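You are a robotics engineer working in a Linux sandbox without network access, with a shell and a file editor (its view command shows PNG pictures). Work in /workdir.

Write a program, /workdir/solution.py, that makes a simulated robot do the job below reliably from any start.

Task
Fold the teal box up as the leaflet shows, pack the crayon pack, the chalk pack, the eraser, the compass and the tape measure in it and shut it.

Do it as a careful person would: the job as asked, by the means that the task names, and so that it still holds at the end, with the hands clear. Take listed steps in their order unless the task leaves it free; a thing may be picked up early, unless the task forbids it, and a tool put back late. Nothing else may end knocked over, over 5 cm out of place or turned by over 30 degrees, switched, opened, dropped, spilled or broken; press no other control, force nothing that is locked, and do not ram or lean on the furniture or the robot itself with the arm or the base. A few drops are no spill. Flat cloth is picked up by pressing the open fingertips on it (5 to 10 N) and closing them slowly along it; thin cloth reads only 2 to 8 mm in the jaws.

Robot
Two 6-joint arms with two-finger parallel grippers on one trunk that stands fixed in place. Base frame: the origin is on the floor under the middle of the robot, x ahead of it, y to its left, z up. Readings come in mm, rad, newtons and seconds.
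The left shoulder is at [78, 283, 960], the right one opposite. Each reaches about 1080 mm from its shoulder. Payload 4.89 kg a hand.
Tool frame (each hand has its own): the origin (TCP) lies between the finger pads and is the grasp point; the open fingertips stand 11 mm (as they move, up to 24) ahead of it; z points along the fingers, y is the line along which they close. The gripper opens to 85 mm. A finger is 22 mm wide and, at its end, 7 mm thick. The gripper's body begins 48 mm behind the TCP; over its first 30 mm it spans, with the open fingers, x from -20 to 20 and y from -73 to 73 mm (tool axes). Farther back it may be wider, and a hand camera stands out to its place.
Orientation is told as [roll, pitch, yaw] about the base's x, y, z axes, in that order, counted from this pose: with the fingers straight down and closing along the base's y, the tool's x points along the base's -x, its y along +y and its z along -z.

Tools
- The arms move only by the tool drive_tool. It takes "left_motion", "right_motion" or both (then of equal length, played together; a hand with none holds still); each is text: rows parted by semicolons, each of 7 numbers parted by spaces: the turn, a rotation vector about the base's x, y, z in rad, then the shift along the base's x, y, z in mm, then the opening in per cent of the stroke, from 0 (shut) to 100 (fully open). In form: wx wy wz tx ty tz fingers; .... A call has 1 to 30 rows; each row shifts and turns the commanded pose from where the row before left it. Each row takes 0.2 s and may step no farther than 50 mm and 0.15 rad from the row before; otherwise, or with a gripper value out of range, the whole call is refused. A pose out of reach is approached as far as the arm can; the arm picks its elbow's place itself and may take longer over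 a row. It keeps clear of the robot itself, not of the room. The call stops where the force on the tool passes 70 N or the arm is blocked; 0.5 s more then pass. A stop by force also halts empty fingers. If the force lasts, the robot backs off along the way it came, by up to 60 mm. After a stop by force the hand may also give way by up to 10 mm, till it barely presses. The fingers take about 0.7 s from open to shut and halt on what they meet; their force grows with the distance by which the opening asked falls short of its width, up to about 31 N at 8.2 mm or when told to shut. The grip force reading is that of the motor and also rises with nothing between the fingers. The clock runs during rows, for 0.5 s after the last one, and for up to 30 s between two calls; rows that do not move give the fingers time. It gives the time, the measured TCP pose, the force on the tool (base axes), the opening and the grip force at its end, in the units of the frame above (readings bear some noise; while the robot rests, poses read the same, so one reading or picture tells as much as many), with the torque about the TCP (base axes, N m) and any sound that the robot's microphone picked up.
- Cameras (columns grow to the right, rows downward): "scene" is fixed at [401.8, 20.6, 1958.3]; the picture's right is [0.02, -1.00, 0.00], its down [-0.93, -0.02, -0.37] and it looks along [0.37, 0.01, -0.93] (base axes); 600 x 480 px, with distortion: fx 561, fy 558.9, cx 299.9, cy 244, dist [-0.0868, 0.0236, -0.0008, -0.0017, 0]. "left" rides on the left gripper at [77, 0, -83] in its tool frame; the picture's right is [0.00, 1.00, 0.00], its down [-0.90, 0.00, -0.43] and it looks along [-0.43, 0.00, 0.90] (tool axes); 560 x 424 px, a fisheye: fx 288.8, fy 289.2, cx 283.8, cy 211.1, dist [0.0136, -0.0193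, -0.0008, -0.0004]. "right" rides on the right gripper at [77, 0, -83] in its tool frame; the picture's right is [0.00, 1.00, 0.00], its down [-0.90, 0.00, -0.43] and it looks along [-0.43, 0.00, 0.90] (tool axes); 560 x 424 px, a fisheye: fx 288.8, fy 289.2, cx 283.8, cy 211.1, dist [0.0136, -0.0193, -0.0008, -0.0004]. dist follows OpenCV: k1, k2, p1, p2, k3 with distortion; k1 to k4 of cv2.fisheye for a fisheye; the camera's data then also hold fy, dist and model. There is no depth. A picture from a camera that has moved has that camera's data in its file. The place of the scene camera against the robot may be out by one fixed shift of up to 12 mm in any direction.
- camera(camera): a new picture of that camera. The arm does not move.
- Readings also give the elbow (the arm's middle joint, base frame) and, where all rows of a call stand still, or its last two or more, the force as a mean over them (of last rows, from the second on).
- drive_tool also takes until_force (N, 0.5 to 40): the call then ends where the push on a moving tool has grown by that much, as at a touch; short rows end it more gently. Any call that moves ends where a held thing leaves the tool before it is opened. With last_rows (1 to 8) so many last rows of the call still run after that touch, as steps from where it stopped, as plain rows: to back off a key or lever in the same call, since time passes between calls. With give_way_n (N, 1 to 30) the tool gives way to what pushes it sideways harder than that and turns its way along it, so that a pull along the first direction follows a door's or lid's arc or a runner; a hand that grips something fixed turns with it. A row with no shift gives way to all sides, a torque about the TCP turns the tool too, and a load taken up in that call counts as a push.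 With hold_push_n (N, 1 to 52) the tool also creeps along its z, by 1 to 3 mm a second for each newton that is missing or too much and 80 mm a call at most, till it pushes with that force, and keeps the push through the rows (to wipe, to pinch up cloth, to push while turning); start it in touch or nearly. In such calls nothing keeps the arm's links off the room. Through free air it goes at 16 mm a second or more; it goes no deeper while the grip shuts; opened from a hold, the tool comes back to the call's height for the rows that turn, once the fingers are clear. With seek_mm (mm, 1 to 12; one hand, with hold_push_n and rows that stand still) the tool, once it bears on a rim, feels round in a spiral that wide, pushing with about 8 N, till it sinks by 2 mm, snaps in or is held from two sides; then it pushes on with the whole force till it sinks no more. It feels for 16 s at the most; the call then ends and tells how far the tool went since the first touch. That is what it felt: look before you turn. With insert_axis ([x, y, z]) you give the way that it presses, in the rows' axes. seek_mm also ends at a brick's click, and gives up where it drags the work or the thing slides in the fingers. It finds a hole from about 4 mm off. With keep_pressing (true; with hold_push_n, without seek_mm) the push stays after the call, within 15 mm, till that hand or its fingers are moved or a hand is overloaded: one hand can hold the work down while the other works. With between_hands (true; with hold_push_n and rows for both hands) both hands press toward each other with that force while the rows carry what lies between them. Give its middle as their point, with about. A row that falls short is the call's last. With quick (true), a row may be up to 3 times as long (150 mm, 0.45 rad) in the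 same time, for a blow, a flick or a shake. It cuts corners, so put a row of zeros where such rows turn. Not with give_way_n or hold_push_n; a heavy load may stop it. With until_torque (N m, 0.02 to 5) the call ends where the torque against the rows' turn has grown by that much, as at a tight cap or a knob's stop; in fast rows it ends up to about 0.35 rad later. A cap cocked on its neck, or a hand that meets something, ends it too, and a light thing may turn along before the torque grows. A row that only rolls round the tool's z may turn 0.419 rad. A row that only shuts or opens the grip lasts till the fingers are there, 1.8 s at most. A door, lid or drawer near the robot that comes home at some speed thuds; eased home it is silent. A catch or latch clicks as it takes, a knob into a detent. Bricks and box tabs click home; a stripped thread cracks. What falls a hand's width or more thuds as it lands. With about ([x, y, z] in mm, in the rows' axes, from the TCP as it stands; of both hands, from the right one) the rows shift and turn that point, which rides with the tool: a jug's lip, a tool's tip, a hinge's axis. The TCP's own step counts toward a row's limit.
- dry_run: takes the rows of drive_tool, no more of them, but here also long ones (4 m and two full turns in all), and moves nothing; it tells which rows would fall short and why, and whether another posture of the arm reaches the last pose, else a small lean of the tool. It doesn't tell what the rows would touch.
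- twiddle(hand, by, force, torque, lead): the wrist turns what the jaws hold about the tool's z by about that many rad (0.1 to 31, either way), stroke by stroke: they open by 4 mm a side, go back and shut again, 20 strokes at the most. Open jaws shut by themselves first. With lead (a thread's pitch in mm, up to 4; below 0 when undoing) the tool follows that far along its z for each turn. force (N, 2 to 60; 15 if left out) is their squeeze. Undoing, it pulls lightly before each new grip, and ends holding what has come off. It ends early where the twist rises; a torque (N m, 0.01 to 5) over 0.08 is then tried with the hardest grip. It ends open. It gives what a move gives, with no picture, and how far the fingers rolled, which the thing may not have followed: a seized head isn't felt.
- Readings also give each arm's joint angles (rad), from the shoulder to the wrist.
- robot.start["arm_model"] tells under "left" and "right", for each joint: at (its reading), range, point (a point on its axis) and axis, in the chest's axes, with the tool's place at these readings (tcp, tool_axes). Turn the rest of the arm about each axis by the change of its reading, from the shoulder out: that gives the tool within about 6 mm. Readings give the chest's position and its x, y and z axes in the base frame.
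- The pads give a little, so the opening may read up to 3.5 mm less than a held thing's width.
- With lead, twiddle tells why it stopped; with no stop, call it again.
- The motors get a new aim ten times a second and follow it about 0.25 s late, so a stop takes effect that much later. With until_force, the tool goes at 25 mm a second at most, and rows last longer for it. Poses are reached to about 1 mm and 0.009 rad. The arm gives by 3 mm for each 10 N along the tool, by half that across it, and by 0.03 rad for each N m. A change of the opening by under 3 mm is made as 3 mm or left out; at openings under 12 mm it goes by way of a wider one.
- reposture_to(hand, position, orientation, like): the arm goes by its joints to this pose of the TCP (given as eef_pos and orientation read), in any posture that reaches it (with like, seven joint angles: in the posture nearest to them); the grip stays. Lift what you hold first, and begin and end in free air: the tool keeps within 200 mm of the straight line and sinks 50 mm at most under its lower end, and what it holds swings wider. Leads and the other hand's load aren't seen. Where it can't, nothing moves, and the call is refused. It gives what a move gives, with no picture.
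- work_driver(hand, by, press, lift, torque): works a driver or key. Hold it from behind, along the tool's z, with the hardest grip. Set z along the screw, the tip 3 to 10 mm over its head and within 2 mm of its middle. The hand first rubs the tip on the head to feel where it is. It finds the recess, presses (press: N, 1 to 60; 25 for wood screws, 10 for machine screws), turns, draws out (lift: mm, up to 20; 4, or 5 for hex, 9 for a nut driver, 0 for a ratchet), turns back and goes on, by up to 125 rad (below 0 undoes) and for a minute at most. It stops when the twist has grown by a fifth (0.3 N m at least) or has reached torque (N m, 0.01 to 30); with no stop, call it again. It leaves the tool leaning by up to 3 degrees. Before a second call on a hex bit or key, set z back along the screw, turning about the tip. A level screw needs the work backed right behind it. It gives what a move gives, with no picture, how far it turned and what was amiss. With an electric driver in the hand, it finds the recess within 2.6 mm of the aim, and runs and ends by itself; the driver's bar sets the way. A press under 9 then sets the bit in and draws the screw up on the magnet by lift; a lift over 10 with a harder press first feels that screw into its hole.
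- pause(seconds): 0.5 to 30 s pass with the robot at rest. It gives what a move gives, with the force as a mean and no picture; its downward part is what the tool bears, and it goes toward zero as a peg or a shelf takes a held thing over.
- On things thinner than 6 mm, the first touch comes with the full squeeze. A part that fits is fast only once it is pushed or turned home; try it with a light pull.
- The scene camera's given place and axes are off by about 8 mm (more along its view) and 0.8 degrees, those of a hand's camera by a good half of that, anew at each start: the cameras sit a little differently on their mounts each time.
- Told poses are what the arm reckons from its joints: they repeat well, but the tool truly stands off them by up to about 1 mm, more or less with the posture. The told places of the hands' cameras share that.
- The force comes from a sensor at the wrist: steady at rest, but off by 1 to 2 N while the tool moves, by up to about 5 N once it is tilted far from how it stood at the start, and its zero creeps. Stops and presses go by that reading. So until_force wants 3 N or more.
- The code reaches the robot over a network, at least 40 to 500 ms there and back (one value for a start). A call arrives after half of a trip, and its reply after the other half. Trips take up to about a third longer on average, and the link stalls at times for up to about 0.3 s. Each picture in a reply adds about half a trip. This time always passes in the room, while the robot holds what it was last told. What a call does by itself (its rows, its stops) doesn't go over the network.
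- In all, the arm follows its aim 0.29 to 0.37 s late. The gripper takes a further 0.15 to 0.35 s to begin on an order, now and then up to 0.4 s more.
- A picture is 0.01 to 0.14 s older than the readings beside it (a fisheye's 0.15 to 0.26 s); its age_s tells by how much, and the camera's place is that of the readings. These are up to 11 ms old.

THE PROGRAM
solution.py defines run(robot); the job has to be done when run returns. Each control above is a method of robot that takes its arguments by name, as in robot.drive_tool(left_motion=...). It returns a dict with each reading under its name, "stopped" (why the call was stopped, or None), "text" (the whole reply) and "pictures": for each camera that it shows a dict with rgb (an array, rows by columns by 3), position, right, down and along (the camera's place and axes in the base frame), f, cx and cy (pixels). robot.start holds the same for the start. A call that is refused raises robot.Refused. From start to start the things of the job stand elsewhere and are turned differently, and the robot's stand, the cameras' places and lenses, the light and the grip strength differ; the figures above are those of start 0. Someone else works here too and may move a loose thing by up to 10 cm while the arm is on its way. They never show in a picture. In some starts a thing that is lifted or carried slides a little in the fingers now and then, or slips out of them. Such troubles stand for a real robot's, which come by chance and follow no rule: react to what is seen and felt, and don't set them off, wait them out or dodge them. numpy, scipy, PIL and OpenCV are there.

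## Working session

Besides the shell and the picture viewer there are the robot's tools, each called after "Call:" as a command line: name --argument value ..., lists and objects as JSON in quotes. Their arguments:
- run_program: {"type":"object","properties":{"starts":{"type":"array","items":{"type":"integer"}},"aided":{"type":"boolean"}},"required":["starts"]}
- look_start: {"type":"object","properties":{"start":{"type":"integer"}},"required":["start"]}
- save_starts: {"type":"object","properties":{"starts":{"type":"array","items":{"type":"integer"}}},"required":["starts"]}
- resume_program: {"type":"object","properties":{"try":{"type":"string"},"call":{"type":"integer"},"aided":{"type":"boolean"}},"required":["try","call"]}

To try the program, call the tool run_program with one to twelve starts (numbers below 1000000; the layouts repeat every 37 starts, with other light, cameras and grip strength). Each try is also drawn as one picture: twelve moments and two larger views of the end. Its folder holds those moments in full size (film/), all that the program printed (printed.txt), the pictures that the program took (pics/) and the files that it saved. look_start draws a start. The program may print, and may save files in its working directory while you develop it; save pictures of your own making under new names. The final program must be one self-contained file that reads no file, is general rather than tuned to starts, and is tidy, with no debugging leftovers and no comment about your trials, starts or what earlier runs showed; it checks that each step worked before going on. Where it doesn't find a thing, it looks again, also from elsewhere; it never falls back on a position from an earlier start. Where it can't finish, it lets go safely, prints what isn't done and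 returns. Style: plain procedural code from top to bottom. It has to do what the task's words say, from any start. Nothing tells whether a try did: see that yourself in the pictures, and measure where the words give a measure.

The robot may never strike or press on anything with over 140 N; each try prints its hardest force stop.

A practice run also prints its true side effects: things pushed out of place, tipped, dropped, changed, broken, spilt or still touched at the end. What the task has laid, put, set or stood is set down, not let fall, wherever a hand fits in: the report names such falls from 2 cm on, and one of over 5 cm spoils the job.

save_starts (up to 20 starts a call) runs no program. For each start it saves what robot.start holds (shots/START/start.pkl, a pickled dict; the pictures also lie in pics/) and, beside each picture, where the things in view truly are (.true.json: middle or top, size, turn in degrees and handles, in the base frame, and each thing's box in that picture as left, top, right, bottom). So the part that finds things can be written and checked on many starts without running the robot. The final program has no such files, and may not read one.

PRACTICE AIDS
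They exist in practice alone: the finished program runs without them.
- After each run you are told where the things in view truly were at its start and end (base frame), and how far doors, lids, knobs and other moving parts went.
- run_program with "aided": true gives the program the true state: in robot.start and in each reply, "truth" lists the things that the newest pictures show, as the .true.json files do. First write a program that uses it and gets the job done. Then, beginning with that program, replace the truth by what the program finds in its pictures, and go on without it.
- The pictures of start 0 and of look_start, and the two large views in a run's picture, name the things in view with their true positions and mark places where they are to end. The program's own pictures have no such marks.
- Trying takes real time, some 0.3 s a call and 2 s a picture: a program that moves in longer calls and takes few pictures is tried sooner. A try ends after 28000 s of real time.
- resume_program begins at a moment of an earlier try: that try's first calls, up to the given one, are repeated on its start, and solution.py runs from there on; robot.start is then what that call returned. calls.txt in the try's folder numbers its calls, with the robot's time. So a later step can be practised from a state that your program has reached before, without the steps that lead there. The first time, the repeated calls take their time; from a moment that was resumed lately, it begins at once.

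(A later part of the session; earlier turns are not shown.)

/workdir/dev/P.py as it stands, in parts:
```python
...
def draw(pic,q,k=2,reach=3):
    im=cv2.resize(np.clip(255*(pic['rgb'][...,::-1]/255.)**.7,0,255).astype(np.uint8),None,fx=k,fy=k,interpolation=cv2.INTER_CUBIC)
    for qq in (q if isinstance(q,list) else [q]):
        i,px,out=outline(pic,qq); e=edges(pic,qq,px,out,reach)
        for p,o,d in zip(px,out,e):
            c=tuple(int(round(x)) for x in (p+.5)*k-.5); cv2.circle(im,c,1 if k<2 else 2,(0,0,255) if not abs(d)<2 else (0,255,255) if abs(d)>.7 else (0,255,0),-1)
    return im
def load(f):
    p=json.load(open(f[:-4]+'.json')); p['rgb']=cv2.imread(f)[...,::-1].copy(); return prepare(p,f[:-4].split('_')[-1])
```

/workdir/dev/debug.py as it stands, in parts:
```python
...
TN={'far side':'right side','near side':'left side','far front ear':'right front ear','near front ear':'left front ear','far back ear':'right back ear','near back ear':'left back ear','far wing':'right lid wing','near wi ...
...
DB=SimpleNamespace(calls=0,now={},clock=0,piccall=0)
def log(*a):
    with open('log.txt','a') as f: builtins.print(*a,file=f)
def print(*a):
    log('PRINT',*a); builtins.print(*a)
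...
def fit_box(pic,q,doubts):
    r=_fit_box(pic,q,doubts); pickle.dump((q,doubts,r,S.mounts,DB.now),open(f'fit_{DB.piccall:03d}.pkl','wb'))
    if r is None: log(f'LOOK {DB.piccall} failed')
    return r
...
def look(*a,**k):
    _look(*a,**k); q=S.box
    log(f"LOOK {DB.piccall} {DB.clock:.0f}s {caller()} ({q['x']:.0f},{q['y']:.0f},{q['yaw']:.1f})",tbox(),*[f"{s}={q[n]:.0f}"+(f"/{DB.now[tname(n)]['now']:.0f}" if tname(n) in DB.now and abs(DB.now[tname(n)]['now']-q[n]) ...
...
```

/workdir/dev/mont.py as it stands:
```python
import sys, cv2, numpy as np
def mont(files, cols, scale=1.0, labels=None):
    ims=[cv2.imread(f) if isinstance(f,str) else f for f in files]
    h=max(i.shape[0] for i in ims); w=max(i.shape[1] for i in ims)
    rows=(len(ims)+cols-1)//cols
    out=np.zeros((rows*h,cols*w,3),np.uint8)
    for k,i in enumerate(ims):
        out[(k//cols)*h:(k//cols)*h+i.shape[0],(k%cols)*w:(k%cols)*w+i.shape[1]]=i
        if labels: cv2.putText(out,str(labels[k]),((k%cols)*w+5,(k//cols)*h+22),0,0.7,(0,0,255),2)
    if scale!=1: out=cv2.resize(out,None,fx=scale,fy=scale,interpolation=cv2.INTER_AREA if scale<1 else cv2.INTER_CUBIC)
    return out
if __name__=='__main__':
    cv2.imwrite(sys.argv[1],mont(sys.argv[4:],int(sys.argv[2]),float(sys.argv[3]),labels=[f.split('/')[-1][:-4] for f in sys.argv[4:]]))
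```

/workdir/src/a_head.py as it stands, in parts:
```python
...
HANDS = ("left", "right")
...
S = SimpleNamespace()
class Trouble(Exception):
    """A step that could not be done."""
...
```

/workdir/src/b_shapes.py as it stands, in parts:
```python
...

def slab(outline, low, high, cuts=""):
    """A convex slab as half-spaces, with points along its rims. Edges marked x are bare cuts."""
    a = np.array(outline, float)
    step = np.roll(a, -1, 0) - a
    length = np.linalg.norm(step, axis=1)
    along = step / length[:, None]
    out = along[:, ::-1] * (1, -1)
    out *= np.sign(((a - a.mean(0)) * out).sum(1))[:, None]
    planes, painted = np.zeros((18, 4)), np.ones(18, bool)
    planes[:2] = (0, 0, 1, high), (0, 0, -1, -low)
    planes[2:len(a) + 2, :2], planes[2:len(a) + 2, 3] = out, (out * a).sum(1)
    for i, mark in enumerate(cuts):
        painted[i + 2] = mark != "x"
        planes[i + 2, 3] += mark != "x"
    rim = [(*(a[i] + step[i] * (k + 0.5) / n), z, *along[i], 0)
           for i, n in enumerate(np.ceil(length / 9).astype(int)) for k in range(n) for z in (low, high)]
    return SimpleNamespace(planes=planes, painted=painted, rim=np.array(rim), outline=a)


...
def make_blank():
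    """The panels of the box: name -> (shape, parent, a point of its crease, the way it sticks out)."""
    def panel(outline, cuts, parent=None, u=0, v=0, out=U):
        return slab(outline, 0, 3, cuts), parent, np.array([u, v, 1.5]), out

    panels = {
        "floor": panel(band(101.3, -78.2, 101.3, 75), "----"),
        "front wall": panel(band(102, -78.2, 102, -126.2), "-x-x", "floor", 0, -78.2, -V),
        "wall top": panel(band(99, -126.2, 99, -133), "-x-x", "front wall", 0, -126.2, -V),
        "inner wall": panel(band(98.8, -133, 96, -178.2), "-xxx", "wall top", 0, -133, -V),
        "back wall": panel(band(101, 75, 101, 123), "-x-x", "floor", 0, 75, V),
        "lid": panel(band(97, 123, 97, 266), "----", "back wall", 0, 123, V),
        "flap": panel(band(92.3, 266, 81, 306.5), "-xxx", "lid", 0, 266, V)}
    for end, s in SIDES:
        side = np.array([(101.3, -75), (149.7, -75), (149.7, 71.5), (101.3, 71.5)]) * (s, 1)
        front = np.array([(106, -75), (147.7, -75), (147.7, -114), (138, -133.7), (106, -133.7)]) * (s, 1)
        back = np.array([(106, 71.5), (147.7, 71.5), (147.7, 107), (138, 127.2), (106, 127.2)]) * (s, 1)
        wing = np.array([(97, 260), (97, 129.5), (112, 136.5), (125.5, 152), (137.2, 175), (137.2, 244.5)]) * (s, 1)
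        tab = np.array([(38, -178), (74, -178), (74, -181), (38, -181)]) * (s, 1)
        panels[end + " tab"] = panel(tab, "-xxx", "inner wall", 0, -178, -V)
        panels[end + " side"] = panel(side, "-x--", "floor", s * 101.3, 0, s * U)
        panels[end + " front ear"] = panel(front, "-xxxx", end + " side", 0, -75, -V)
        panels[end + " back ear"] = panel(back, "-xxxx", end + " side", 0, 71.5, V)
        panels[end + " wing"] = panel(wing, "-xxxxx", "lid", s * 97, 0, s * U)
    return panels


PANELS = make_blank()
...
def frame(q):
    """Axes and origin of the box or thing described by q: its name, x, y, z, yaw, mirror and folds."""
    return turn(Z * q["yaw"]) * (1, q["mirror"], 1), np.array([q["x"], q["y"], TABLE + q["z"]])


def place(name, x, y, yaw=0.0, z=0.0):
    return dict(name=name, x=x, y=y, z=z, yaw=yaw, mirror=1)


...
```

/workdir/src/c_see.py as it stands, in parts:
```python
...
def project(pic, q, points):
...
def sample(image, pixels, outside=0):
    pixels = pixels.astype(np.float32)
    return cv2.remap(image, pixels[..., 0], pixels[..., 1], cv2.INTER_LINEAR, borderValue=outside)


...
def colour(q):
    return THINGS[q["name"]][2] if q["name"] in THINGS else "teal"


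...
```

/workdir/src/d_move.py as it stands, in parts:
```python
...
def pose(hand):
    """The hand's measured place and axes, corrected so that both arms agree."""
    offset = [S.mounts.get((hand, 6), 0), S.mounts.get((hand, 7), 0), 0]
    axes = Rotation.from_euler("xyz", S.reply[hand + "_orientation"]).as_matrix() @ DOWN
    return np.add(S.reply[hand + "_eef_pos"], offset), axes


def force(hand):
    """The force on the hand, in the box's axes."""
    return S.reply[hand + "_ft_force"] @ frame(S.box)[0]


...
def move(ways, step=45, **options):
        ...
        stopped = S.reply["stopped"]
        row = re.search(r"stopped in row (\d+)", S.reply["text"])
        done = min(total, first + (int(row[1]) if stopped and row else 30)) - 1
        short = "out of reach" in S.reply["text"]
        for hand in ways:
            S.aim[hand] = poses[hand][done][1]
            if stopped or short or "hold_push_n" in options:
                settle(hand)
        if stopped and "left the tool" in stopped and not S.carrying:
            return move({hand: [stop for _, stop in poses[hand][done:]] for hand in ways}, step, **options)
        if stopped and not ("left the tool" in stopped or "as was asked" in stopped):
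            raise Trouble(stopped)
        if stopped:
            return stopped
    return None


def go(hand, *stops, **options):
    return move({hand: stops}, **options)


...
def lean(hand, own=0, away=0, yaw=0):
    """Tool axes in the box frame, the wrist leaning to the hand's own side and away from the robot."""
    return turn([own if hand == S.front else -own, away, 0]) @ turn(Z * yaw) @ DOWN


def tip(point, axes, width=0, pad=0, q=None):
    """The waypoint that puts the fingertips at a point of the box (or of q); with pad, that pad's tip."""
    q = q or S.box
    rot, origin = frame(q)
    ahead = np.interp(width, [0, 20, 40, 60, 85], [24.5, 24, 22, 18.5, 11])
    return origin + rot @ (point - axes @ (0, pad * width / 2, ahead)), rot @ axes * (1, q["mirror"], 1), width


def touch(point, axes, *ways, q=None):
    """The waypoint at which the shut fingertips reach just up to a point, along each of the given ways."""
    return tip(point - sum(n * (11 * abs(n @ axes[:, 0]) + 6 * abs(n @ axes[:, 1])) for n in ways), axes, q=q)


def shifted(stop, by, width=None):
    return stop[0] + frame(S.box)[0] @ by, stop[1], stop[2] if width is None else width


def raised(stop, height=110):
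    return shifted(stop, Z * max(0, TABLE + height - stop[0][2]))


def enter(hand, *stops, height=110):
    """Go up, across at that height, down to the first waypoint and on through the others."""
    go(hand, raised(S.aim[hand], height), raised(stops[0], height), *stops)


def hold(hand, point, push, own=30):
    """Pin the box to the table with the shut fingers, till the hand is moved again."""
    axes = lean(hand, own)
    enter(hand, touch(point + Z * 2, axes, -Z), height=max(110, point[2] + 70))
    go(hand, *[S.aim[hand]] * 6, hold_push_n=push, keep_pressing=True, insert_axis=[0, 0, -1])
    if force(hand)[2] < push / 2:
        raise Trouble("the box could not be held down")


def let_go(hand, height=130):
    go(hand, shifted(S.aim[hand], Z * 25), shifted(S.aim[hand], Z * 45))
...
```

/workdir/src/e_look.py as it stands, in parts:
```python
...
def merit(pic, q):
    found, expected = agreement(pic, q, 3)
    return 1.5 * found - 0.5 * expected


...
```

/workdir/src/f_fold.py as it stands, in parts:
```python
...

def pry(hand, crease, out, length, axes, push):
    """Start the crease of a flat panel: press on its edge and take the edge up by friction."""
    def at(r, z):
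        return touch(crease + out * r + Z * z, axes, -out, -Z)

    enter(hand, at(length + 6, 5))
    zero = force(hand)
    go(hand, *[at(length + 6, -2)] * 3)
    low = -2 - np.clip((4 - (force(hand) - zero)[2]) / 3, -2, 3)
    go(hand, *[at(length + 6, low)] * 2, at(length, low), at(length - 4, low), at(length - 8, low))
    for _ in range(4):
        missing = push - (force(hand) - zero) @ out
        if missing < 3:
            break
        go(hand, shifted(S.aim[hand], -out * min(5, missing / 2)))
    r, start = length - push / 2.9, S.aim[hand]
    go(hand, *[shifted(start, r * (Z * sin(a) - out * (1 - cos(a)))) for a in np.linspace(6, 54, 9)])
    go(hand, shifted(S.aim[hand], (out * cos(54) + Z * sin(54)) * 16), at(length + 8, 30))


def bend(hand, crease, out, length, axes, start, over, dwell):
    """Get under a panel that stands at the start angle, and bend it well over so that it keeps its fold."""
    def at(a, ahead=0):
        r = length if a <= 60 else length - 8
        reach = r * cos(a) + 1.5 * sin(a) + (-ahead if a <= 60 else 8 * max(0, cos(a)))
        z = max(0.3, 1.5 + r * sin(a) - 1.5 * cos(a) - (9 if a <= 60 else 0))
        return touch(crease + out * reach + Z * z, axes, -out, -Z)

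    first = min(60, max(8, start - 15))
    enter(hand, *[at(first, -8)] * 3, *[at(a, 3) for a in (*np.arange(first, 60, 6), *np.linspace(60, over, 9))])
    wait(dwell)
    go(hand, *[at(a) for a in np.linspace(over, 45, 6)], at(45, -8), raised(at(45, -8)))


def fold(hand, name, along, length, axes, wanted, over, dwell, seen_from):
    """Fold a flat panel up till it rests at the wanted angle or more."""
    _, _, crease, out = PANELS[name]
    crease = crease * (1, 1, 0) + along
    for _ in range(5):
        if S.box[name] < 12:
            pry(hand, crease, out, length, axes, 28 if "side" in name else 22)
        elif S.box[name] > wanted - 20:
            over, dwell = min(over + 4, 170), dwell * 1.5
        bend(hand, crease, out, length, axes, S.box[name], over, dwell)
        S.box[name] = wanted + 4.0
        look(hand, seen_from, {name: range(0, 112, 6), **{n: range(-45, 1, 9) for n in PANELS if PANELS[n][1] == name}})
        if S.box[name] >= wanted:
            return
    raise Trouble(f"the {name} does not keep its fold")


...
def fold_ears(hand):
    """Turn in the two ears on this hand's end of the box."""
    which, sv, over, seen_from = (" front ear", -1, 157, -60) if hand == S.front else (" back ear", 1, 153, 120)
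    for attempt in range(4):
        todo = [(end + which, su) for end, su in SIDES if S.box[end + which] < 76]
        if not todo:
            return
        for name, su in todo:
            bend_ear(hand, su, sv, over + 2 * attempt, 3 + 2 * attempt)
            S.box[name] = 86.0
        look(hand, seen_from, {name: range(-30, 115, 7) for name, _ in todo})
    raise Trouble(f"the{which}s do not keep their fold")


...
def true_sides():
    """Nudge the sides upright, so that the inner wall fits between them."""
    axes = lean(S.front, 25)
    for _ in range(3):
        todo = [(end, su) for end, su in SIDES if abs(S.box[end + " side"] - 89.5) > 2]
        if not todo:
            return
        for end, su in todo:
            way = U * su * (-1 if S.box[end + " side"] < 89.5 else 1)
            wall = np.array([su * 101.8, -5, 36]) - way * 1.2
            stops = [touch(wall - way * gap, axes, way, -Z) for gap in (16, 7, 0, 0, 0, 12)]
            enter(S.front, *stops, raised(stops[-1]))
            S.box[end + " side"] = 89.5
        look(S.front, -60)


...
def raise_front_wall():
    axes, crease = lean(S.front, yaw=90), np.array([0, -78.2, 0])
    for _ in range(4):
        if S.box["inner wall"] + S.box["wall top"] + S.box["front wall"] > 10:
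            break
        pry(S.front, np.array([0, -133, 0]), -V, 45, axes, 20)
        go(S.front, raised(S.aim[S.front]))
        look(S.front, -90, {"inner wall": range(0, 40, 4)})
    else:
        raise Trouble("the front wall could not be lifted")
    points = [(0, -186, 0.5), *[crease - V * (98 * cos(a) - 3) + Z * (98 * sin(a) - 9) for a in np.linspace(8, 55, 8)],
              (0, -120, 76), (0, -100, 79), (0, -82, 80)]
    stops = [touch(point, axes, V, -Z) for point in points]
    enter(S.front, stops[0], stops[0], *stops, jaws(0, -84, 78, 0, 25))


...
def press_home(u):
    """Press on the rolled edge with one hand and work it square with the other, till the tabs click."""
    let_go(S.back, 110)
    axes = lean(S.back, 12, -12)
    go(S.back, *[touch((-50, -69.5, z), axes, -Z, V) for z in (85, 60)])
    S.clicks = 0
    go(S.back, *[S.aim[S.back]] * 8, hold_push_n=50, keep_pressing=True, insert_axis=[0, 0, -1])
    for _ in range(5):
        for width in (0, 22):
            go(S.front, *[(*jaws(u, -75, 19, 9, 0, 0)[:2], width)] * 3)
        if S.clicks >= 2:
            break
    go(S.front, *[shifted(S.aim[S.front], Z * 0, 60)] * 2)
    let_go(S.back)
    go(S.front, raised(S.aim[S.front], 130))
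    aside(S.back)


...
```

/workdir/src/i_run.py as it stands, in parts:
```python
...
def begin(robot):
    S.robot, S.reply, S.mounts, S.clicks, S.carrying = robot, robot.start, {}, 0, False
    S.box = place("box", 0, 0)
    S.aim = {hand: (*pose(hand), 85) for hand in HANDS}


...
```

```bash
cd /workdir; dev/l 047_start20 | grep -v "^ m"; dev/l 047_start20 "STAGE 2"
```

```text
STAGE 0 call 0 0s finding the box and sliding it into reach
LOOK 24 53s square_up:600 (769,-31,-0.2) d(-0.6,2.0,0.2)
THINGS {'crayon pack': (796, 484, 0.88), 'chalk pack': (741, 343, 0.86), 'eraser': (844, -265, 0.79), 'compass': (915, -239, 0.88), 'tape measure': (890, -421, 0.58)} work 770.0 -30 [1.3 -4.7 -1.6 -0.
STAGE 1 call 24 53s folding the sides and ears
LOOK 28 60s pin:614 (769,-31,-0.2) d(-1.3,1.1,0.2)
LOOK 39 92s fold:668 (769,-32,-0.7) d(-1.0,1.8,-0.3) Fs=87 Ffe=-13 Fbe=-12
LOOK 51 126s fold:668 (776,-31,0.1) d(-1.1,2.1,-0.1) Fs=87 Ns=87 Ffe=-14 Nfe=-36/-13 Fbe=-12 Nbe=-13
LOOK 59 151s fold_ears:706 (765,-7,5.4) d(-0.6,1.7,-0.4) Fs=85 Ns=85 Ffe=66/64 Nfe=91/71 Fbe=-12 Nbe=-13
LOOK 64 168s fold_ears:706 (765,-7,5.4) d(-0.8,2.2,-0.4) Fs=81 Ns=85 Ffe=91/89 Nfe=93/71 Fbe=-12 Nbe=-13
LOOK 71 182s pin:614 (765,-7,5.4) d(-0.5,1.6,-0.4) Fs=80 Ns=85 Ffe=90/89 Nfe=93/71 Fbe=-12 Nbe=-13
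LOOK 79 209s fold_ears:706 (765,-7,5.4) d(-0.3,1.0,-0.4) Fs=81 Ns=81 Ffe=90 Nfe=93/71 Fbe=85 Nbe=84
LOOK 86 224s pin:614 (766,-8,5.3) d(-0.4,1.9,-0.3) Fs=81 Ns=81 Ffe=90/89 Nfe=93/71 Fbe=84/86 Nbe=83/85
STAGE 2 call 86 224s rolling the front wall over
LOOK 90 234s true_sides:740 (766,-8,5.3) d(-0.8,1.7,-0.3) Fs=87 Ns=88 Ffe=90 Nfe=94/71 Fbe=83/86 Nbe=83/85
LOOK 93 240s true_sides:740 (766,-8,5.3) d(-0.9,1.7,-0.3) Fs=87 Ns=88 Ffe=90/89 Nfe=94/71 Fbe=82/85 Nbe=82/85
LOOK 96 246s true_sides:740 (766,-8,5.3) d(0.0,2.0,-0.3) Fs=87 Ns=88 Ffe=90/89 Nfe=94/71 Fbe=82/85 Nbe=82/85
LOOK 105 263s raise_front_wall:755 (767,-6,5.3) d(-0.6,1.8,-0.3) Fs=87 Ns=87 Ffe=90/89 Nfe=88/71 Fbe=83/85 Nbe=83/85 in=13
 !! press_home:779 left hand out of reach, approached as far as the arm can: row 4 (row 4: the arm would meet the other arm; short by 9.0 mm and 0.035 rad)
 !! let_go:413 left hand out of reach, approached as far as the arm can: row 1 (row 1: the arm would meet the other arm; short by 6.0 mm and 0.0 rad)
LOOK 130 318s fold_front:799 (761,-12,11.7) d(-0.0,1.8,0.3) Fs=87 Ns=87 Ffe=89 Nfe=89/85 Fbe=83 Nbe=83/85 fw=83/52 top=91/18 in=89/77
PRINT Stopped: the tabs are not in their slots [' try: step()', ' ~~~~^^', ' File "solution.py", line 801, in fold_front', ' raise Trouble("the tabs are not in their slots")']
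STAGE 2 call 86 224s rolling the front wall over
 m87 228s true_sides:738 r[126.1 -15.7 110.3] F[-0.4 -0.1 -0.9] Fs=88 Ns=81 Ffe=89 Nfe=71 Fbe=86 Nbe=85 d(-0.4,1.9,-0.3) 
 m88 232s true_sides:738 r[-126.2 -15.8 109.3] F[-0.4 0.1 -0.5] Fs=88 Ns=88 Ffe=89 Nfe=71 Fbe=86 Nbe=85 d(-0.4,1.9,-0.3) 
 m89 234s true_sides:740 r[-17.2 -64.9 239.] F[-0.1 0.4 -0.8] Fs=88 Ns=88 Ffe=89 Nfe=71 Fbe=86 Nbe=85 d(-0.4,1.9,-0.3) 
LOOK 90 234s true_sides:740 (766,-8,5.3) d(-0.8,1.7,-0.3) Fs=87 Ns=88 Ffe=90 Nfe=94/71 Fbe=83/86 Nbe=83/85
 m91 238s true_sides:738 r[125.9 -15.7 110.2] F[0.3 -0. -0.9] Fs=88 Ns=88 Ffe=89 Nfe=71 Fbe=85 Nbe=85 d(-0.8,1.7,-0.3) 
 m92 240s true_sides:740 r[-17.8 -64.8 238.6] F[-0.1 0. -1.1] Fs=88 Ns=88 Ffe=89 Nfe=71 Fbe=85 Nbe=85 d(-0.8,1.7,-0.3) 
LOOK 93 240s true_sides:740 (766,-8,5.3) d(-0.9,1.7,-0.3) Fs=87 Ns=88 Ffe=90/89 Nfe=94/71 Fbe=82/85 Nbe=82/85
 m94 244s true_sides:738 r[125.7 -15.7 110.5] F[0.4 0.2 -0.8] Fs=88 Ns=88 Ffe=89 Nfe=71 Fbe=85 Nbe=85 d(-0.9,1.7,-0.3) 
 m95 246s true_sides:740 r[-17.2 -65.4 239.] F[0.5 0.3 -0.9] Fs=88 Ns=88 Ffe=89 Nfe=71 Fbe=85 Nbe=85 d(0.1,1.6,-0.3) 
LOOK 96 246s true_sides:740 (766,-8,5.3) d(0.0,2.0,-0.3) Fs=87 Ns=88 Ffe=90/89 Nfe=94/71 Fbe=82/85 Nbe=82/85
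 m97 250s pry:628 r[-1.1 -195.7 30.5] F[0.3 0.9 -0.1] Fs=88 Ns=88 Nfe=71 Fbe=85 Nbe=85 top=1 in=1 d(0.0,2.0,-0.3) 
 m98 252s pry:630 r[-0.9 -195.7 23.7] F[1. -0.3 2.2] Fs=88 Ns=88 Nfe=71 Fbe=85 Nbe=85 top=1 in=1 d(0.0,2.0,-0.3) 
 m99 253s pry:632 r[-0.9 -186.9 24.] F[-2. -15.2 3.9] Fs=88 Ns=88 Nfe=71 Fbe=85 Nbe=85 in=1 d(0.0,2.0,-0.3) 
 m100 254s pry:637 r[-0.6 -186. 24.1] F[0.3 -17.4 3.8] Fs=88 Ns=88 Nfe=71 Fbe=85 Nbe=85 top=1 in=1 d(0.1,3.0,-0.3) 
 m101 257s pry:639 r[-0.4 -169.9 58.3] F[-2.5 -16.6 10.8] Fs=88 Ns=88 Nfe=71 Fbe=85 Nbe=85 top=14 in=34 d(0.2,4.0,-0.3) 
 m102 258s pry:640 r[-0.9 -197.2 54.9] F[0.2 0.6 -0.6] Fs=88 Ns=88 Fbe=85 Nbe=85 top=1 in=12 d(0.2,4.0,-0.3) 
 m103 259s raise_front_wall:754 r[-1.4 -197.8 110.] F[0.3 -0. -0.6] Fs=88 Ns=88 Fbe=85 Nbe=85 top=1 in=12 d(0.2,4.0,-0.3) 
 m104 263s raise_front_wall:755 r[-18.2 -94.1 239.3] F[-0.1 -0.1 -1.] Fs=88 Ns=88 Ffe=89 Nfe=71 Fbe=85 Nbe=85 d(0.2,4.0,-0.3) 
LOOK 105 263s raise_front_wall:755 (767,-6,5.3) d(-0.6,1.8,-0.3) Fs=87 Ns=87 Ffe=90/89 Nfe=88/71 Fbe=83/85 Nbe=83/85 in=13
 m107 272s raise_front_wall:761 r[-0.5 -94.8 100.4] F[-0.4 -1.7 0.5] Fs=88 Ffe=89 Nfe=87 Fbe=85 Nbe=85 fw=79 top=6 in=19 d(-0.6,1.8,-0.3) 
 m109 282s roll_over:772 r[74.8 -72.1 46.9] F[2.1 2.1 6.7] o53.2 Fs=87 Ns=78 Ffe=89 Fbe=85 Nbe=85 fw=84 top=22 in=68 d(-0.6,1.8,-0.3) 
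 m110 283s let_go:411 l[-1.5 58.3 53.9] F[0.4 0.1 -0.1] Fs=87 Ns=78 Ffe=89 Fbe=85 Nbe=85 fw=84 top=22 in=70 d(-0.6,1.8,-0.3) 
 m111 284s let_go:413 l[-1.2 58.4 110.3] F[0.1 0.3 0.2] Fs=87 Ns=78 Ffe=89 Fbe=85 Nbe=85 fw=84 top=22 in=71 d(-0.6,1.8,-0.3) 
 !! press_home:779 left hand out of reach, approached as far as the arm can: row 4 (row 4: the arm would meet the other arm; short by 9.0 mm and 0.035 rad)
 m112 286s press_home:779 l[-52. -62.9 112.] F[0.5 0.7 -0.5] Fs=87 Ns=79 Ffe=89 Nfe=88 Fbe=85 Nbe=85 fw=84 top=22 in=72 d(-0.6,1.8,-0.3) 
 m113 288s press_home:781 l[-51.7 -62.5 80.5] F[-5.5 5.3 29.9] Fs=87 Ns=80 Ffe=89 Nfe=88 Fbe=85 Nbe=85 fw=84 top=20 in=82 d(-0.6,1.8,-0.3) 
 m114 290s press_home:784 r[74.7 -74.5 43.1] F[-0.1 1.6 1.8] o48.0 Fs=88 Ns=88 Ffe=89 Nfe=89 Fbe=85 Nbe=85 fw=87 top=23 in=119 d(-3.3,-17.0,2.7) 
 m115 291s press_home:784 r[74.9 -75.4 42.5] F[0. -0.7 1.2] o24.4 Fs=89 Ns=89 Ffe=90 Nfe=90 Fbe=85 Nbe=85 fw=90 top=24 in=130 d(-2.9,-12.0,2.7) 
 m116 293s press_home:784 r[75.3 -75.4 42.9] F[-1. -2.6 0.1] o16.7 Fs=89 Ns=89 Ffe=90 Nfe=90 Fbe=85 Nbe=85 fw=90 top=35 in=130 d(-0.5,-8.2,1.7) 
 m117 295s press_home:784 r[74.2 -75.1 43.2] F[0.6 -0.9 -0.9] o22.9 Fs=89 Ns=89 Ffe=90 Nfe=90 Fbe=85 Nbe=85 fw=90 top=26 in=130 d(-2.7,-10.0,2.7) 
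 m118 297s press_home:784 r[74.5 -75.4 43.7] F[-0.2 -2.1 -0.4] o16.1 Fs=89 Ns=89 Ffe=90 Nfe=90 Fbe=85 Nbe=85 fw=91 top=37 in=129 d(-1.4,-7.1,1.7) 
 m119 299s press_home:784 r[73.6 -74.9 44.2] F[0.4 1.6 2.] o22.9 Fs=89 Ns=89 Ffe=90 Nfe=90 Fbe=85 Nbe=85 fw=90 top=28 in=127 d(-2.8,-11.0,3.7) 
 m120 301s press_home:784 r[73.6 -76.4 43.9] F[-0.3 -3.2 2.6] o16.1 Fs=90 Ns=90 Ffe=90 Nfe=90 Fbe=85 Nbe=85 fw=90 top=36 in=130 d(-1.5,-8.1,1.7) 
 m121 303s press_home:784 r[73.6 -76.3 44.1] F[0. 0.4 1.4] o22.4 Fs=89 Ns=90 Ffe=90 Nfe=90 Fbe=85 Nbe=85 fw=90 top=29 in=126 d(-1.8,-11.1,2.7) 
 m122 306s press_home:784 r[73.6 -76.9 44.] F[0.5 -1.5 -0.2] o15.6 Fs=90 Ns=90 Ffe=90 Nfe=90 Fbe=85 Nbe=85 fw=91 top=37 in=129 d(-0.5,-8.2,1.7) 
 m123 308s press_home:784 r[73.8 -75.9 44.6] F[-0.1 0.6 0.6] o23.1 Fs=90 Ns=90 Ffe=90 Nfe=90 Fbe=85 Nbe=85 fw=89 top=29 in=125 d(-1.8,-11.1,2.7) 
 m124 309s press_home:787 r[73.7 -76. 44.] F[0.4 0.2 -0.6] o60.1 Fs=90 Ns=90 Ffe=89 Nfe=89 Fbe=85 Nbe=85 fw=87 top=26 in=117 d(-2.2,-16.1,3.7) 
 m125 310s let_go:411 l[-52. -62.3 93.7] F[0.6 0.2 -0.3] Fs=88 Ns=87 Ffe=88 Nfe=86 Fbe=85 Nbe=85 fw=56 top=18 in=77 d(-5.3,-5.8,6.7) 
 !! let_go:413 left hand out of reach, approached as far as the arm can: row 1 (row 1: the arm would meet the other arm; short by 6.0 mm and 0.0 rad)
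 m126 311s let_go:413 l[-51.3 -62.5 123.5] F[-0.4 0.4 -0.4] Fs=88 Ns=87 Ffe=88 Nfe=85 Fbe=85 Nbe=85 fw=54 top=18 in=77 d(-6.2,-4.7,6.7) 
 m127 313s press_home:789 r[73.7 -76.1 130.3] F[0.2 0.3 -0.1] o60.1 Fs=88 Ns=87 Ffe=88 Nfe=85 Fbe=85 Nbe=85 fw=52 top=18 in=77 d(-6.1,-3.7,6.7) 
 m128 316s aside:418 l[-60.3 363.8 224.6] F[0.1 -0.1 0.2] Fs=88 Ns=87 Ffe=88 Nfe=85 Fbe=85 fw=52 top=18 in=77 d(-6.1,-3.7,6.7) 
 m129 318s fold_front:799 r[-18.5 -65.8 239.4] F[0.2 0.1 -0.3] Fs=88 Ns=87 Ffe=88 Nfe=85 Nbe=85 flap=1 fw=52 top=18 in=77 d(-6.1,-3.7,6.7) 
LOOK 130 318s fold_front:799 (761,-12,11.7) d(-0.0,1.8,0.3) Fs=87 Ns=87 Ffe=89 Nfe=89/85 Fbe=83 Nbe=83/85 fw=83/52 top=91/18 in=89/77
PRINT Stopped: the tabs are not in their slots [' try: step()', ' ~~~~^^', ' File "solution.py", line 801, in fold_front', ' raise Trouble("the tabs are not in their slots")']
```

```bash
cd /workdir; ls runs/047_start20 runs/047_start20/film runs/047_start20/pics | head -100 | tr '\n' ' '; sed -n 100,116p runs/047_start20/calls.txt | cut -c1-200; dev/l 047_start0 "STAGE 2" | sed -n 14,40p
```

```text
runs/047_start20: calls.txt film film.png fit_024.pkl fit_028.pkl fit_039.pkl fit_051.pkl fit_059.pkl fit_064.pkl fit_071.pkl fit_079.pkl fit_086.pkl fit_090.pkl fit_093.pkl fit_096.pkl fit_105.pkl fit_130.pkl log.txt pics printed.txt solution.py stage0.pkl stage1.pkl stage2.pkl  runs/047_start20/film: 00_0s.png 01_16s.png 02_37s.png 03_63s.png 04_87s.png 05_110s.png 06_143s.png 07_174s.png 08_212s.png 09_250s.png 10_301s.png 11_319s.png  runs/047_start20/pics: 000_left.json 000_left.png 000_right.json 000_right.png 000_scene.json 000_scene.png 002_scene.json 002_scene.png 005_right.json 005_right.png 007_right.json 007_right.png 010_right.json 010_right.png 012_right.json 012_right.png 016_left.json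 016_left.png 019_left.json 019_left.png 021_left.json 021_left.png 024_left.json 024_left.png 030_right.json 030_right.png 035_right.json 035_right.png 050_right.json 050_right.png 066_right.json 066_right.png 077_right.json 077_right.png 083_right.json 083_right.png 091_left.json 091_left.png 101_left.json 101_left.png 110_right.json 110_right.png 114_right.json 114_right.png 118_right.json 118_right.png 121_right.json 121_right.png 131_right.json 131_right.png 160_right.json 160_right.png 161_scene.json 161_scene.png 100 254.3 s drive_tool
101 256.8 s drive_tool
102 258.0 s drive_tool
103 259.1 s drive_tool
104 262.6 s drive_tool
105 262.7 s camera
106 270.0 s drive_tool
107 272.5 s drive_tool
108 279.3 s drive_tool
109 281.6 s drive_tool
110 282.9 s drive_tool
111 284.0 s drive_tool
112 285.7 s drive_tool
113 288.1 s drive_tool
114 289.6 s drive_tool
115 290.9 s drive_tool
116 292.7 s drive_tool
LOOK 107 288s raise_front_wall:755 (776,-12,-0.9) d(0.6,1.8,-0.1) Fs=89 Ns=89 Ffe=90/88 Nfe=83 Fbe=83/86 Nbe=85/87 in=15
 m109 299s raise_front_wall:761 r[0.4 -93.5 100.8] F[-0.6 -0.6 -1.5] Fs=89 Ffe=89 Nfe=88 Fbe=86 Nbe=87 fw=78 top=6 in=25 d(0.6,1.8,-0.1) 
 m111 309s roll_over:772 r[75.7 -70.3 47.5] F[-3. 3.2 7.2] o16.4 Fs=89 Ns=88 Ffe=90 Fbe=86 Nbe=87 fw=90 top=34 in=128 d(0.6,0.8,-0.1) 
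 m112 310s let_go:411 l[-2. 57. 54.] F[-0.5 -1.8 -1.] Fs=89 Ns=88 Ffe=90 Fbe=86 Nbe=87 fw=90 top=38 in=126 d(1.6,0.8,-0.1) 
 m113 312s let_go:413 l[-2.6 57.1 109.7] F[-0.5 -1.9 -1.] Fs=89 Ns=88 Ffe=90 Fbe=86 Nbe=87 fw=90 top=40 in=126 d(1.6,0.8,-0.1) 
 m114 314s press_home:779 l[-54.7 -69.8 86.8] F[-0.9 -0.7 0.4] Fs=89 Ns=88 Ffe=90 Nfe=90 Fbe=86 Nbe=87 fw=90 top=42 in=125 d(1.6,0.8,-0.1) 
 m116 318s press_home:781 l[-55.1 -71. 78.6] F[-0.1 -0.6 1.] Fs=89 Ns=88 Ffe=90 Nfe=90 Fbe=86 Nbe=87 fw=90 top=65 in=108 d(1.6,-0.2,-0.1) 
 m116 318s press_home:781 l[-55.1 -71. 78.6] F[-0.1 -0.6 1.] Fs=89 Ns=88 Ffe=90 Nfe=90 Fbe=86 Nbe=87 fw=90 top=65 in=108 d(1.6,-0.2,-0.1) 
 m117 320s press_home:784 r[76.9 -75.1 43.6] F[2.4 1.7 -0.1] o9.1 Fs=88 Ns=88 Ffe=90 Nfe=90 Fbe=86 Nbe=87 fw=90 top=70 in=110 d(1.6,-0.2,-0.1) 
 m118 322s press_home:784 r[76.5 -75. 44.1] F[-0.2 1.2 -0.4] o22.0 Fs=89 Ns=89 Ffe=90 Nfe=90 Fbe=86 Nbe=87 fw=90 top=81 in=98 d(1.6,-0.2,-0.1) heard: click, click
 m119 324s press_home:787 r[76.7 -74.9 44.1] F[-0.4 0.9 0.] o59.8 Fs=89 Ns=89 Ffe=90 Nfe=90 Fbe=86 Nbe=87 fw=90 top=81 in=98 d(2.6,-0.2,-0.1) 
 m120 326s let_go:411 l[-55.3 -71.5 109.2] F[-0.7 -0.5 -0.2] Fs=89 Ns=89 Ffe=90 Nfe=90 Fbe=86 Nbe=87 fw=90 top=81 in=98 d(2.6,-0.2,-0.1) 
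 m121 327s let_go:413 l[-55.2 -71.5 129.6] F[-1.3 -1. -0.7] Fs=89 Ns=89 Ffe=90 Nfe=90 Fbe=86 Nbe=87 fw=90 top=81 in=98 d(2.6,-0.2,-0.1) 
 m122 329s press_home:789 r[76.1 -74.8 130.4] F[0.1 1.4 -0.5] o59.8 Fs=89 Ns=89 Ffe=90 Nfe=90 Fbe=86 Nbe=87 fw=90 top=81 in=98 d(2.6,-0.2,-0.1) 
 m123 332s aside:418 l[-60.1 364.7 224.] F[-0.4 -1.2 0.8] Fs=89 Ns=89 Ffe=90 Nfe=90 Fbe=86 fw=90 top=81 in=98 d(2.6,-0.2,-0.1) 
 m124 335s fold_front:799 r[-16.4 -64. 239.9] F[-0. 0.8 -1.5] Fs=89 Ns=89 Ffe=90 Nfe=90 Nbe=87 fw=90 top=81 in=98 d(2.6,-0.2,-0.1) 
LOOK 125 335s fold_front:799 (778,-13,-0.6) d(1.0,1.1,-0.4) Fs=88 Ns=89 Ffe=89 Nfe=89 Fbe=84 Nbe=85/87 fw=91/90 top=91/81 in=89/98
END call 125 335s Fs=89 Ns=89 Ffe=90 Nfe=90 Nbe=87 fw=90 top=81 in=98
```

View /workdir/runs/047_start20/film.png

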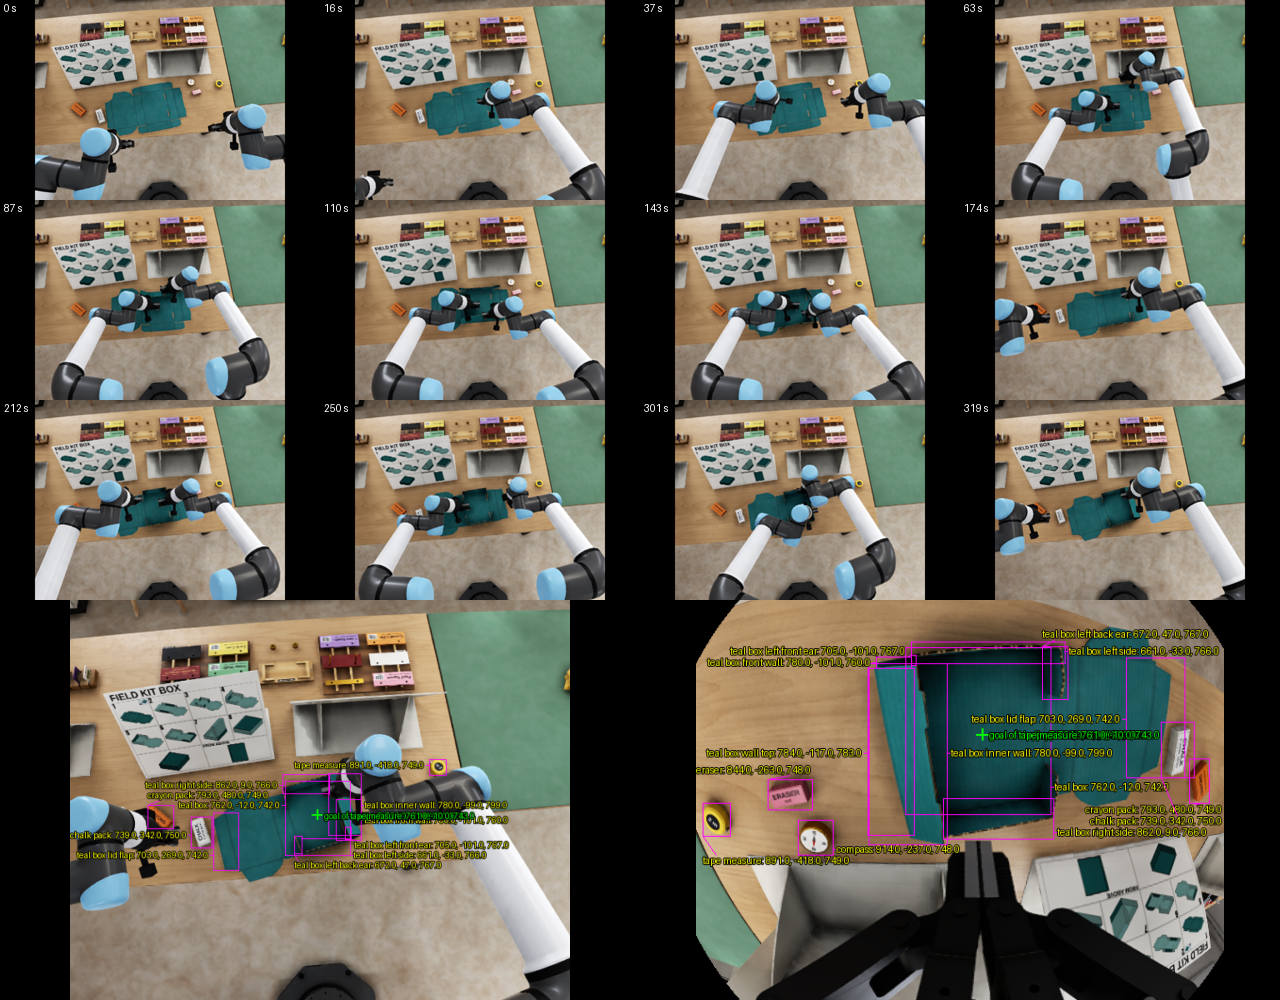

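```bash
cd /workdir; cat >> dev/P.py <<'E'

def case(run,n):
    """picture, prior, doubts, result and truth of a logged fit"""
    d=sorted(glob.glob('/workdir/runs/'+run+'*'))[-1]
    q,doubts,r,mounts,now=pickle.load(open(f'{d}/fit_{n:03d}.pkl','rb')); S.mounts=mounts
    fits=sorted(glob.glob(d+'/fit_*.pkl'))
    t=[l for l in open(d+'/calls.txt') if l.split()[0]==str(n)][0].split()[1]
    best=min(glob.glob(d+'/pics/*t.json'),key=lambda f:abs(json.load(open(f[:-5]+'.true.json'))['time_s']-float(t)) if False else 0)
    return d,q,doubts,r,now,t
E
cat runs/047_start20/pics/077_right.json; ls runs/047_start20/pics/*.json | wc -l
```

```text
{"position": [676.6, -111.6, 1053.4], "right": [-0.01, 0.985, 0.1725], "down": [0.8645, -0.0782, 0.4966], "along": [0.5026, 0.1541, -0.8506], "f": 288.8, "cx": 283.8, "cy": 211.1, "fy": 289.2, "dist": [0.0136, -0.0193, -0.0008, -0.0004], "model": "fisheye", "age_s": 0.223}27
```

```bash
cd /workdir; python3 - <<'E'
p='dev/P.py'; s=open(p).read(); s=s[:s.index('def case(')]+'''def case(run,n):
    """picture, prior, doubts, result and truth of a logged fit"""
    d=sorted(glob.glob('/workdir/runs/'+run+'*'))[-1]
    q,doubts,r,mounts,now,*pos=pickle.load(open(f'{d}/fit_{n:03d}.pkl','rb')); S.mounts=mounts
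    pics=[f for f in sorted(glob.glob(d+'/pics/*t.json')) if not f.split('/')[-1].startswith('000')]
    if pos: f=[f for f in pics if json.load(open(f))['position']==list(pos[0][0]) and json.load(open(f))['age_s']==pos[0][1]][0]
    else: f=pics[8+sorted(glob.glob(d+'/fit_*.pkl')).index(f'{d}/fit_{n:03d}.pkl')]
    return load(f[:-5]+'.png'),q,doubts,r,now
def true_q(q,now):
    q=dict(q)
    for n in PANELS:
        m=n.replace('far','X').replace('near','far').replace('X','near') if q['mirror']<0 else n
        t=now.get('teal box '+TN.get(m,m))
        if t and 'now' in t: q[n]=t['now']
    return q
'''
open(p,'w').write(s)
p='dev/debug.py'; s=open(p).read()
s=s.replace("(q,doubts,r,S.mounts,DB.now)","(q,doubts,r,S.mounts,DB.now,(pic['position'],pic['age_s']))")
open(p,'w').write(s)
E
python3 - <<'E'
exec(open('/workdir/dev/P.py').read())
ims=[]
for n in (59,):
    pic,q,d,r,now=case('047_start20',n)
    ims+=[draw(pic,r,3)[150:950,500:1300],draw(pic,true_q(r,now),3)[150:950,500:1300]]
    print([ (a,merit(pic,dict(r,**{'near front ear':a}))) for a in range(50,115,3)])
cv2.imwrite('v/a.png',np.hstack(ims))
E
```

```text
[(50, 151.5), (53, 151.5), (56, 152.0), (59, 152.0), (62, 153.5), (65, 154.0), (68, 158.0), (71, 174.5), (74, 174.5), (77, 167.0), (80, 161.0), (83, 158.0), (86, 159.5), (89, 168.5), (92, 168.5), (95, 158.0), (98, 155.0), (101, 155.0), (104, 155.0), (107, 155.0), (110, 155.0), (113, 155.0)]
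```

View /workdir/v/a.png

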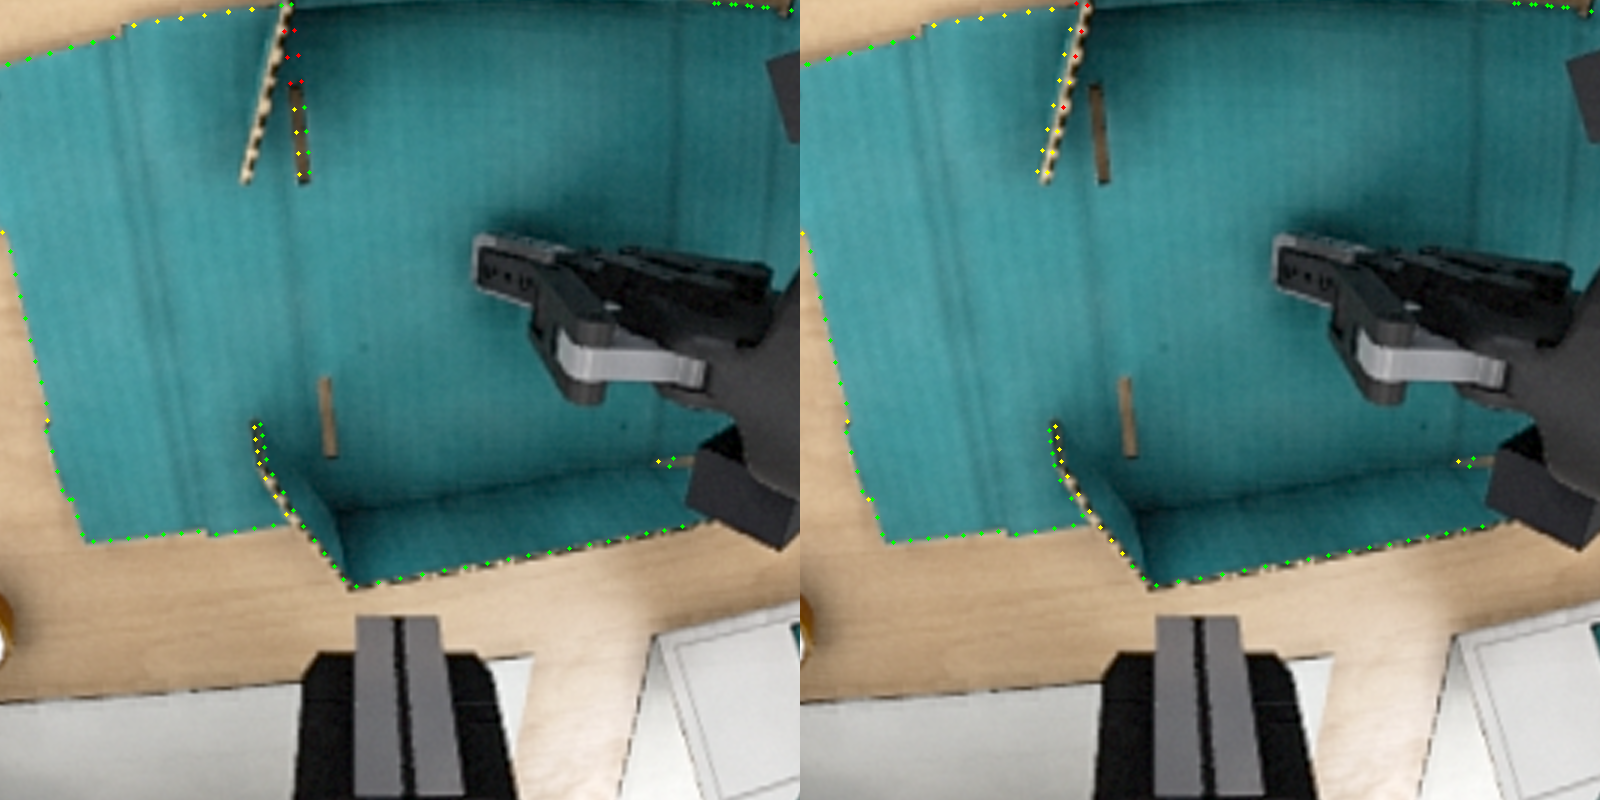

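```bash
cd /workdir; python3 - <<'E'
exec(open('/workdir/dev/P.py').read())
ims=[]
for run,n in (('047_start20',24),('047_start20',28),('047_start0',25),('047_start31',28)):
    pic,q,d,r,now=case(run,n)
    u,v=np.meshgrid(np.arange(-110,110,.2),np.arange(-90,-55,.2)); rot,o=frame(r)
    P=np.stack([u,v,np.full(u.shape,3.)],-1)@rot.T+o
    im=sample(pic['rgb'],project(pic,r,P))[...,::-1]; im=np.clip(255*(im/255.)**.6,0,255).astype(np.uint8).copy()
    c=sample(pic['chroma'],project(pic,r,P))
    for s in (-1,1):
        sel=(u[0]*s>45)&(u[0]*s<65); prof=c[:,sel].mean(1); t=(prof.min()+np.median(prof))/2; vv=v[:,0][prof<t]
        row=c[(v[:,0]>vv.min())&(v[:,0]<vv.max())].mean(0); uu=u[0][(row<t+3)&(u[0]*s>0)&(abs(u[0])<95)]
        print(run,n,vv.min().round(1),vv.max().round(1),uu.min().round(1),uu.max().round(1))
    ims.append(im)
cv2.imwrite('v/a.png',np.vstack(ims))
E
```

```text
047_start20 24 -73.4 -68.4 -74.2 -38.2
047_start20 24 -73.6 -68.6 38.2 73.8
047_start20 28 -73.4 -68.4 -74.0 -38.8
047_start20 28 -73.6 -68.6 38.2 73.6
047_start0 25 -73.6 -68.6 -74.4 -38.6
047_start0 25 -74.2 -68.8 38.2 73.2
047_start31 28 -75.2 -67.8 -74.6 -0.2
047_start31 28 -75.2 -69.0 0.0 72.0
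```

```bash
cd /workdir; python3 - <<'E'
p='src/b_shapes.py'; s=open(p).read()
s=s.replace('''def slab(outline, low, high, cuts=""):
    """A convex slab as half-spaces, with points along its rims. Edges marked x are bare cuts."""''','''def slab(outline, low, high, cuts="", bare=False):
    """A convex slab as half-spaces, with points along its rims. Edges marked x are cuts without colour."""''')
s=s.replace("np.zeros((18, 4)), np.ones(18, bool)","np.zeros((18, 4)), np.full(18, not bare)")
s=s.replace('''        panels[end + " tab"] =''','''        slot = np.array([(38.2, -73.5), (74.2, -73.5), (74.2, -68.5), (38.2, -68.5)]) * (s, 1)
        panels[end + " slot"] = slab(slot, 2.9, 3.1, bare=True), "floor", Z, U
        panels[end + " tab"] =''')
open(p,'w').write(s)
p='src/d_move.py'; s=open(p).read()
s=s.replace('''        if stopped and "left the tool" in stopped and not S.carrying:''','''        if stopped and "left the tool" in stopped and not S.carrying and "hold_push_n" not in options:''')
s=s.replace('''    """Go up, across at that height, down to the first waypoint and on through the others."""
    go(hand, raised(S.aim[hand], height), raised(stops[0], height), *stops)
''','''    """Go up, across at that height and down to the first waypoint; once there, on through the others."""
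    go(hand, raised(S.aim[hand], height), raised(stops[0], height), *[stops[0]] * (3 if stops[1:] else 0), *stops)


def press(hand, push):
    """Press straight down with that force, till the hand is moved again."""
    for _ in range(3):
        go(hand, *[S.aim[hand]] * 6, hold_push_n=push, keep_pressing=True, insert_axis=[0, 0, -1])
        if force(hand)[2] > 0.7 * push:
            return
    raise Trouble("the box could not be held down")
''')
s=s.replace('''    go(hand, *[S.aim[hand]] * 6, hold_push_n=push, keep_pressing=True, insert_axis=[0, 0, -1])
    if force(hand)[2] < push / 2:
        raise Trouble("the box could not be held down")


def let_go''','''    press(hand, push)


def let_go''')
open(p,'w').write(s)
p='src/f_fold.py'; s=open(p).read()
s=s.replace("enter(hand, *[at(first, -8)] * 3, *[","enter(hand, at(first, -8), *[")
s=s.replace("enter(S.front, stops[0], stops[0], *stops,","enter(S.front, *stops,")
s=s.replace("go(S.back, *[S.aim[S.back]] * 8, hold_push_n=50, keep_pressing=True, insert_axis=[0, 0, -1])","press(S.back, 50)")
s=s.replace('''            pry(hand, crease, out, length, axes, 28 if "side" in name else 22)
''','''            pry(hand, crease, out, length, axes)
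            S.box[name] = 22.0
            look(hand, seen_from)
            S.box[name] = 22.0
''')
s=s.replace("def pry(hand, crease, out, length, axes, push):","def pry(hand, crease, out, length, axes, push=23):")
s=s.replace("range(-30, 115, 7)","range(-32, 115, 4)").replace("range(0, 112, 6)","range(0, 112, 4)").replace("range(-45, 1, 9)","range(-36, 1, 4)")
open(p,'w').write(s)
E
cat > dev/extra.py <<'E'
def run(robot):
    begin(robot); S.back,S.front=HANDS
    def rows(hand,stops):
        p,R=pose(hand); out=[]
        for s in stops:
            out.append(" ".join(f"{x:.4f}" for x in (*Rotation.from_matrix(s[1]@R.T).as_rotvec(),*(s[0]-p),10))); p,R=s[0],s[1]
        return ";".join(out)
    for raway in (0,8):
      for own,away in ((12,-12),(12,-22),(20,-12),(20,-22),(28,-12),(28,-22)):
        line=[]
        for y in (-130,-60,0,60,110):
            S.box=place('box',770 if y<60 else 752,y)
            r=tip((75,-75,19),lean('right',0,raway),9)
            ls=[touch((u,-69.5,55),lean('left',own,away),-Z,V) for u in (-50,-50,-40,-30,-20,-10,0,10,20)]
            ls[0]=shifted(ls[0],(-60,150,60))
            t=robot.dry_run(left_motion=rows('left',ls),right_motion=rows('right',[r]*len(ls)))['text']
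            if y==0 and own==12 and away==-12: log(t)
            m=re.findall(r'row (\d+)',t); line.append(('R' if 'right' in t and 'other arm' not in t else '')+str(-50+10*(int(m[0])-2)) if m else 'ok')
        log(raway,own,away,line)
E
dev/b 2
```

```text
(no output)
```

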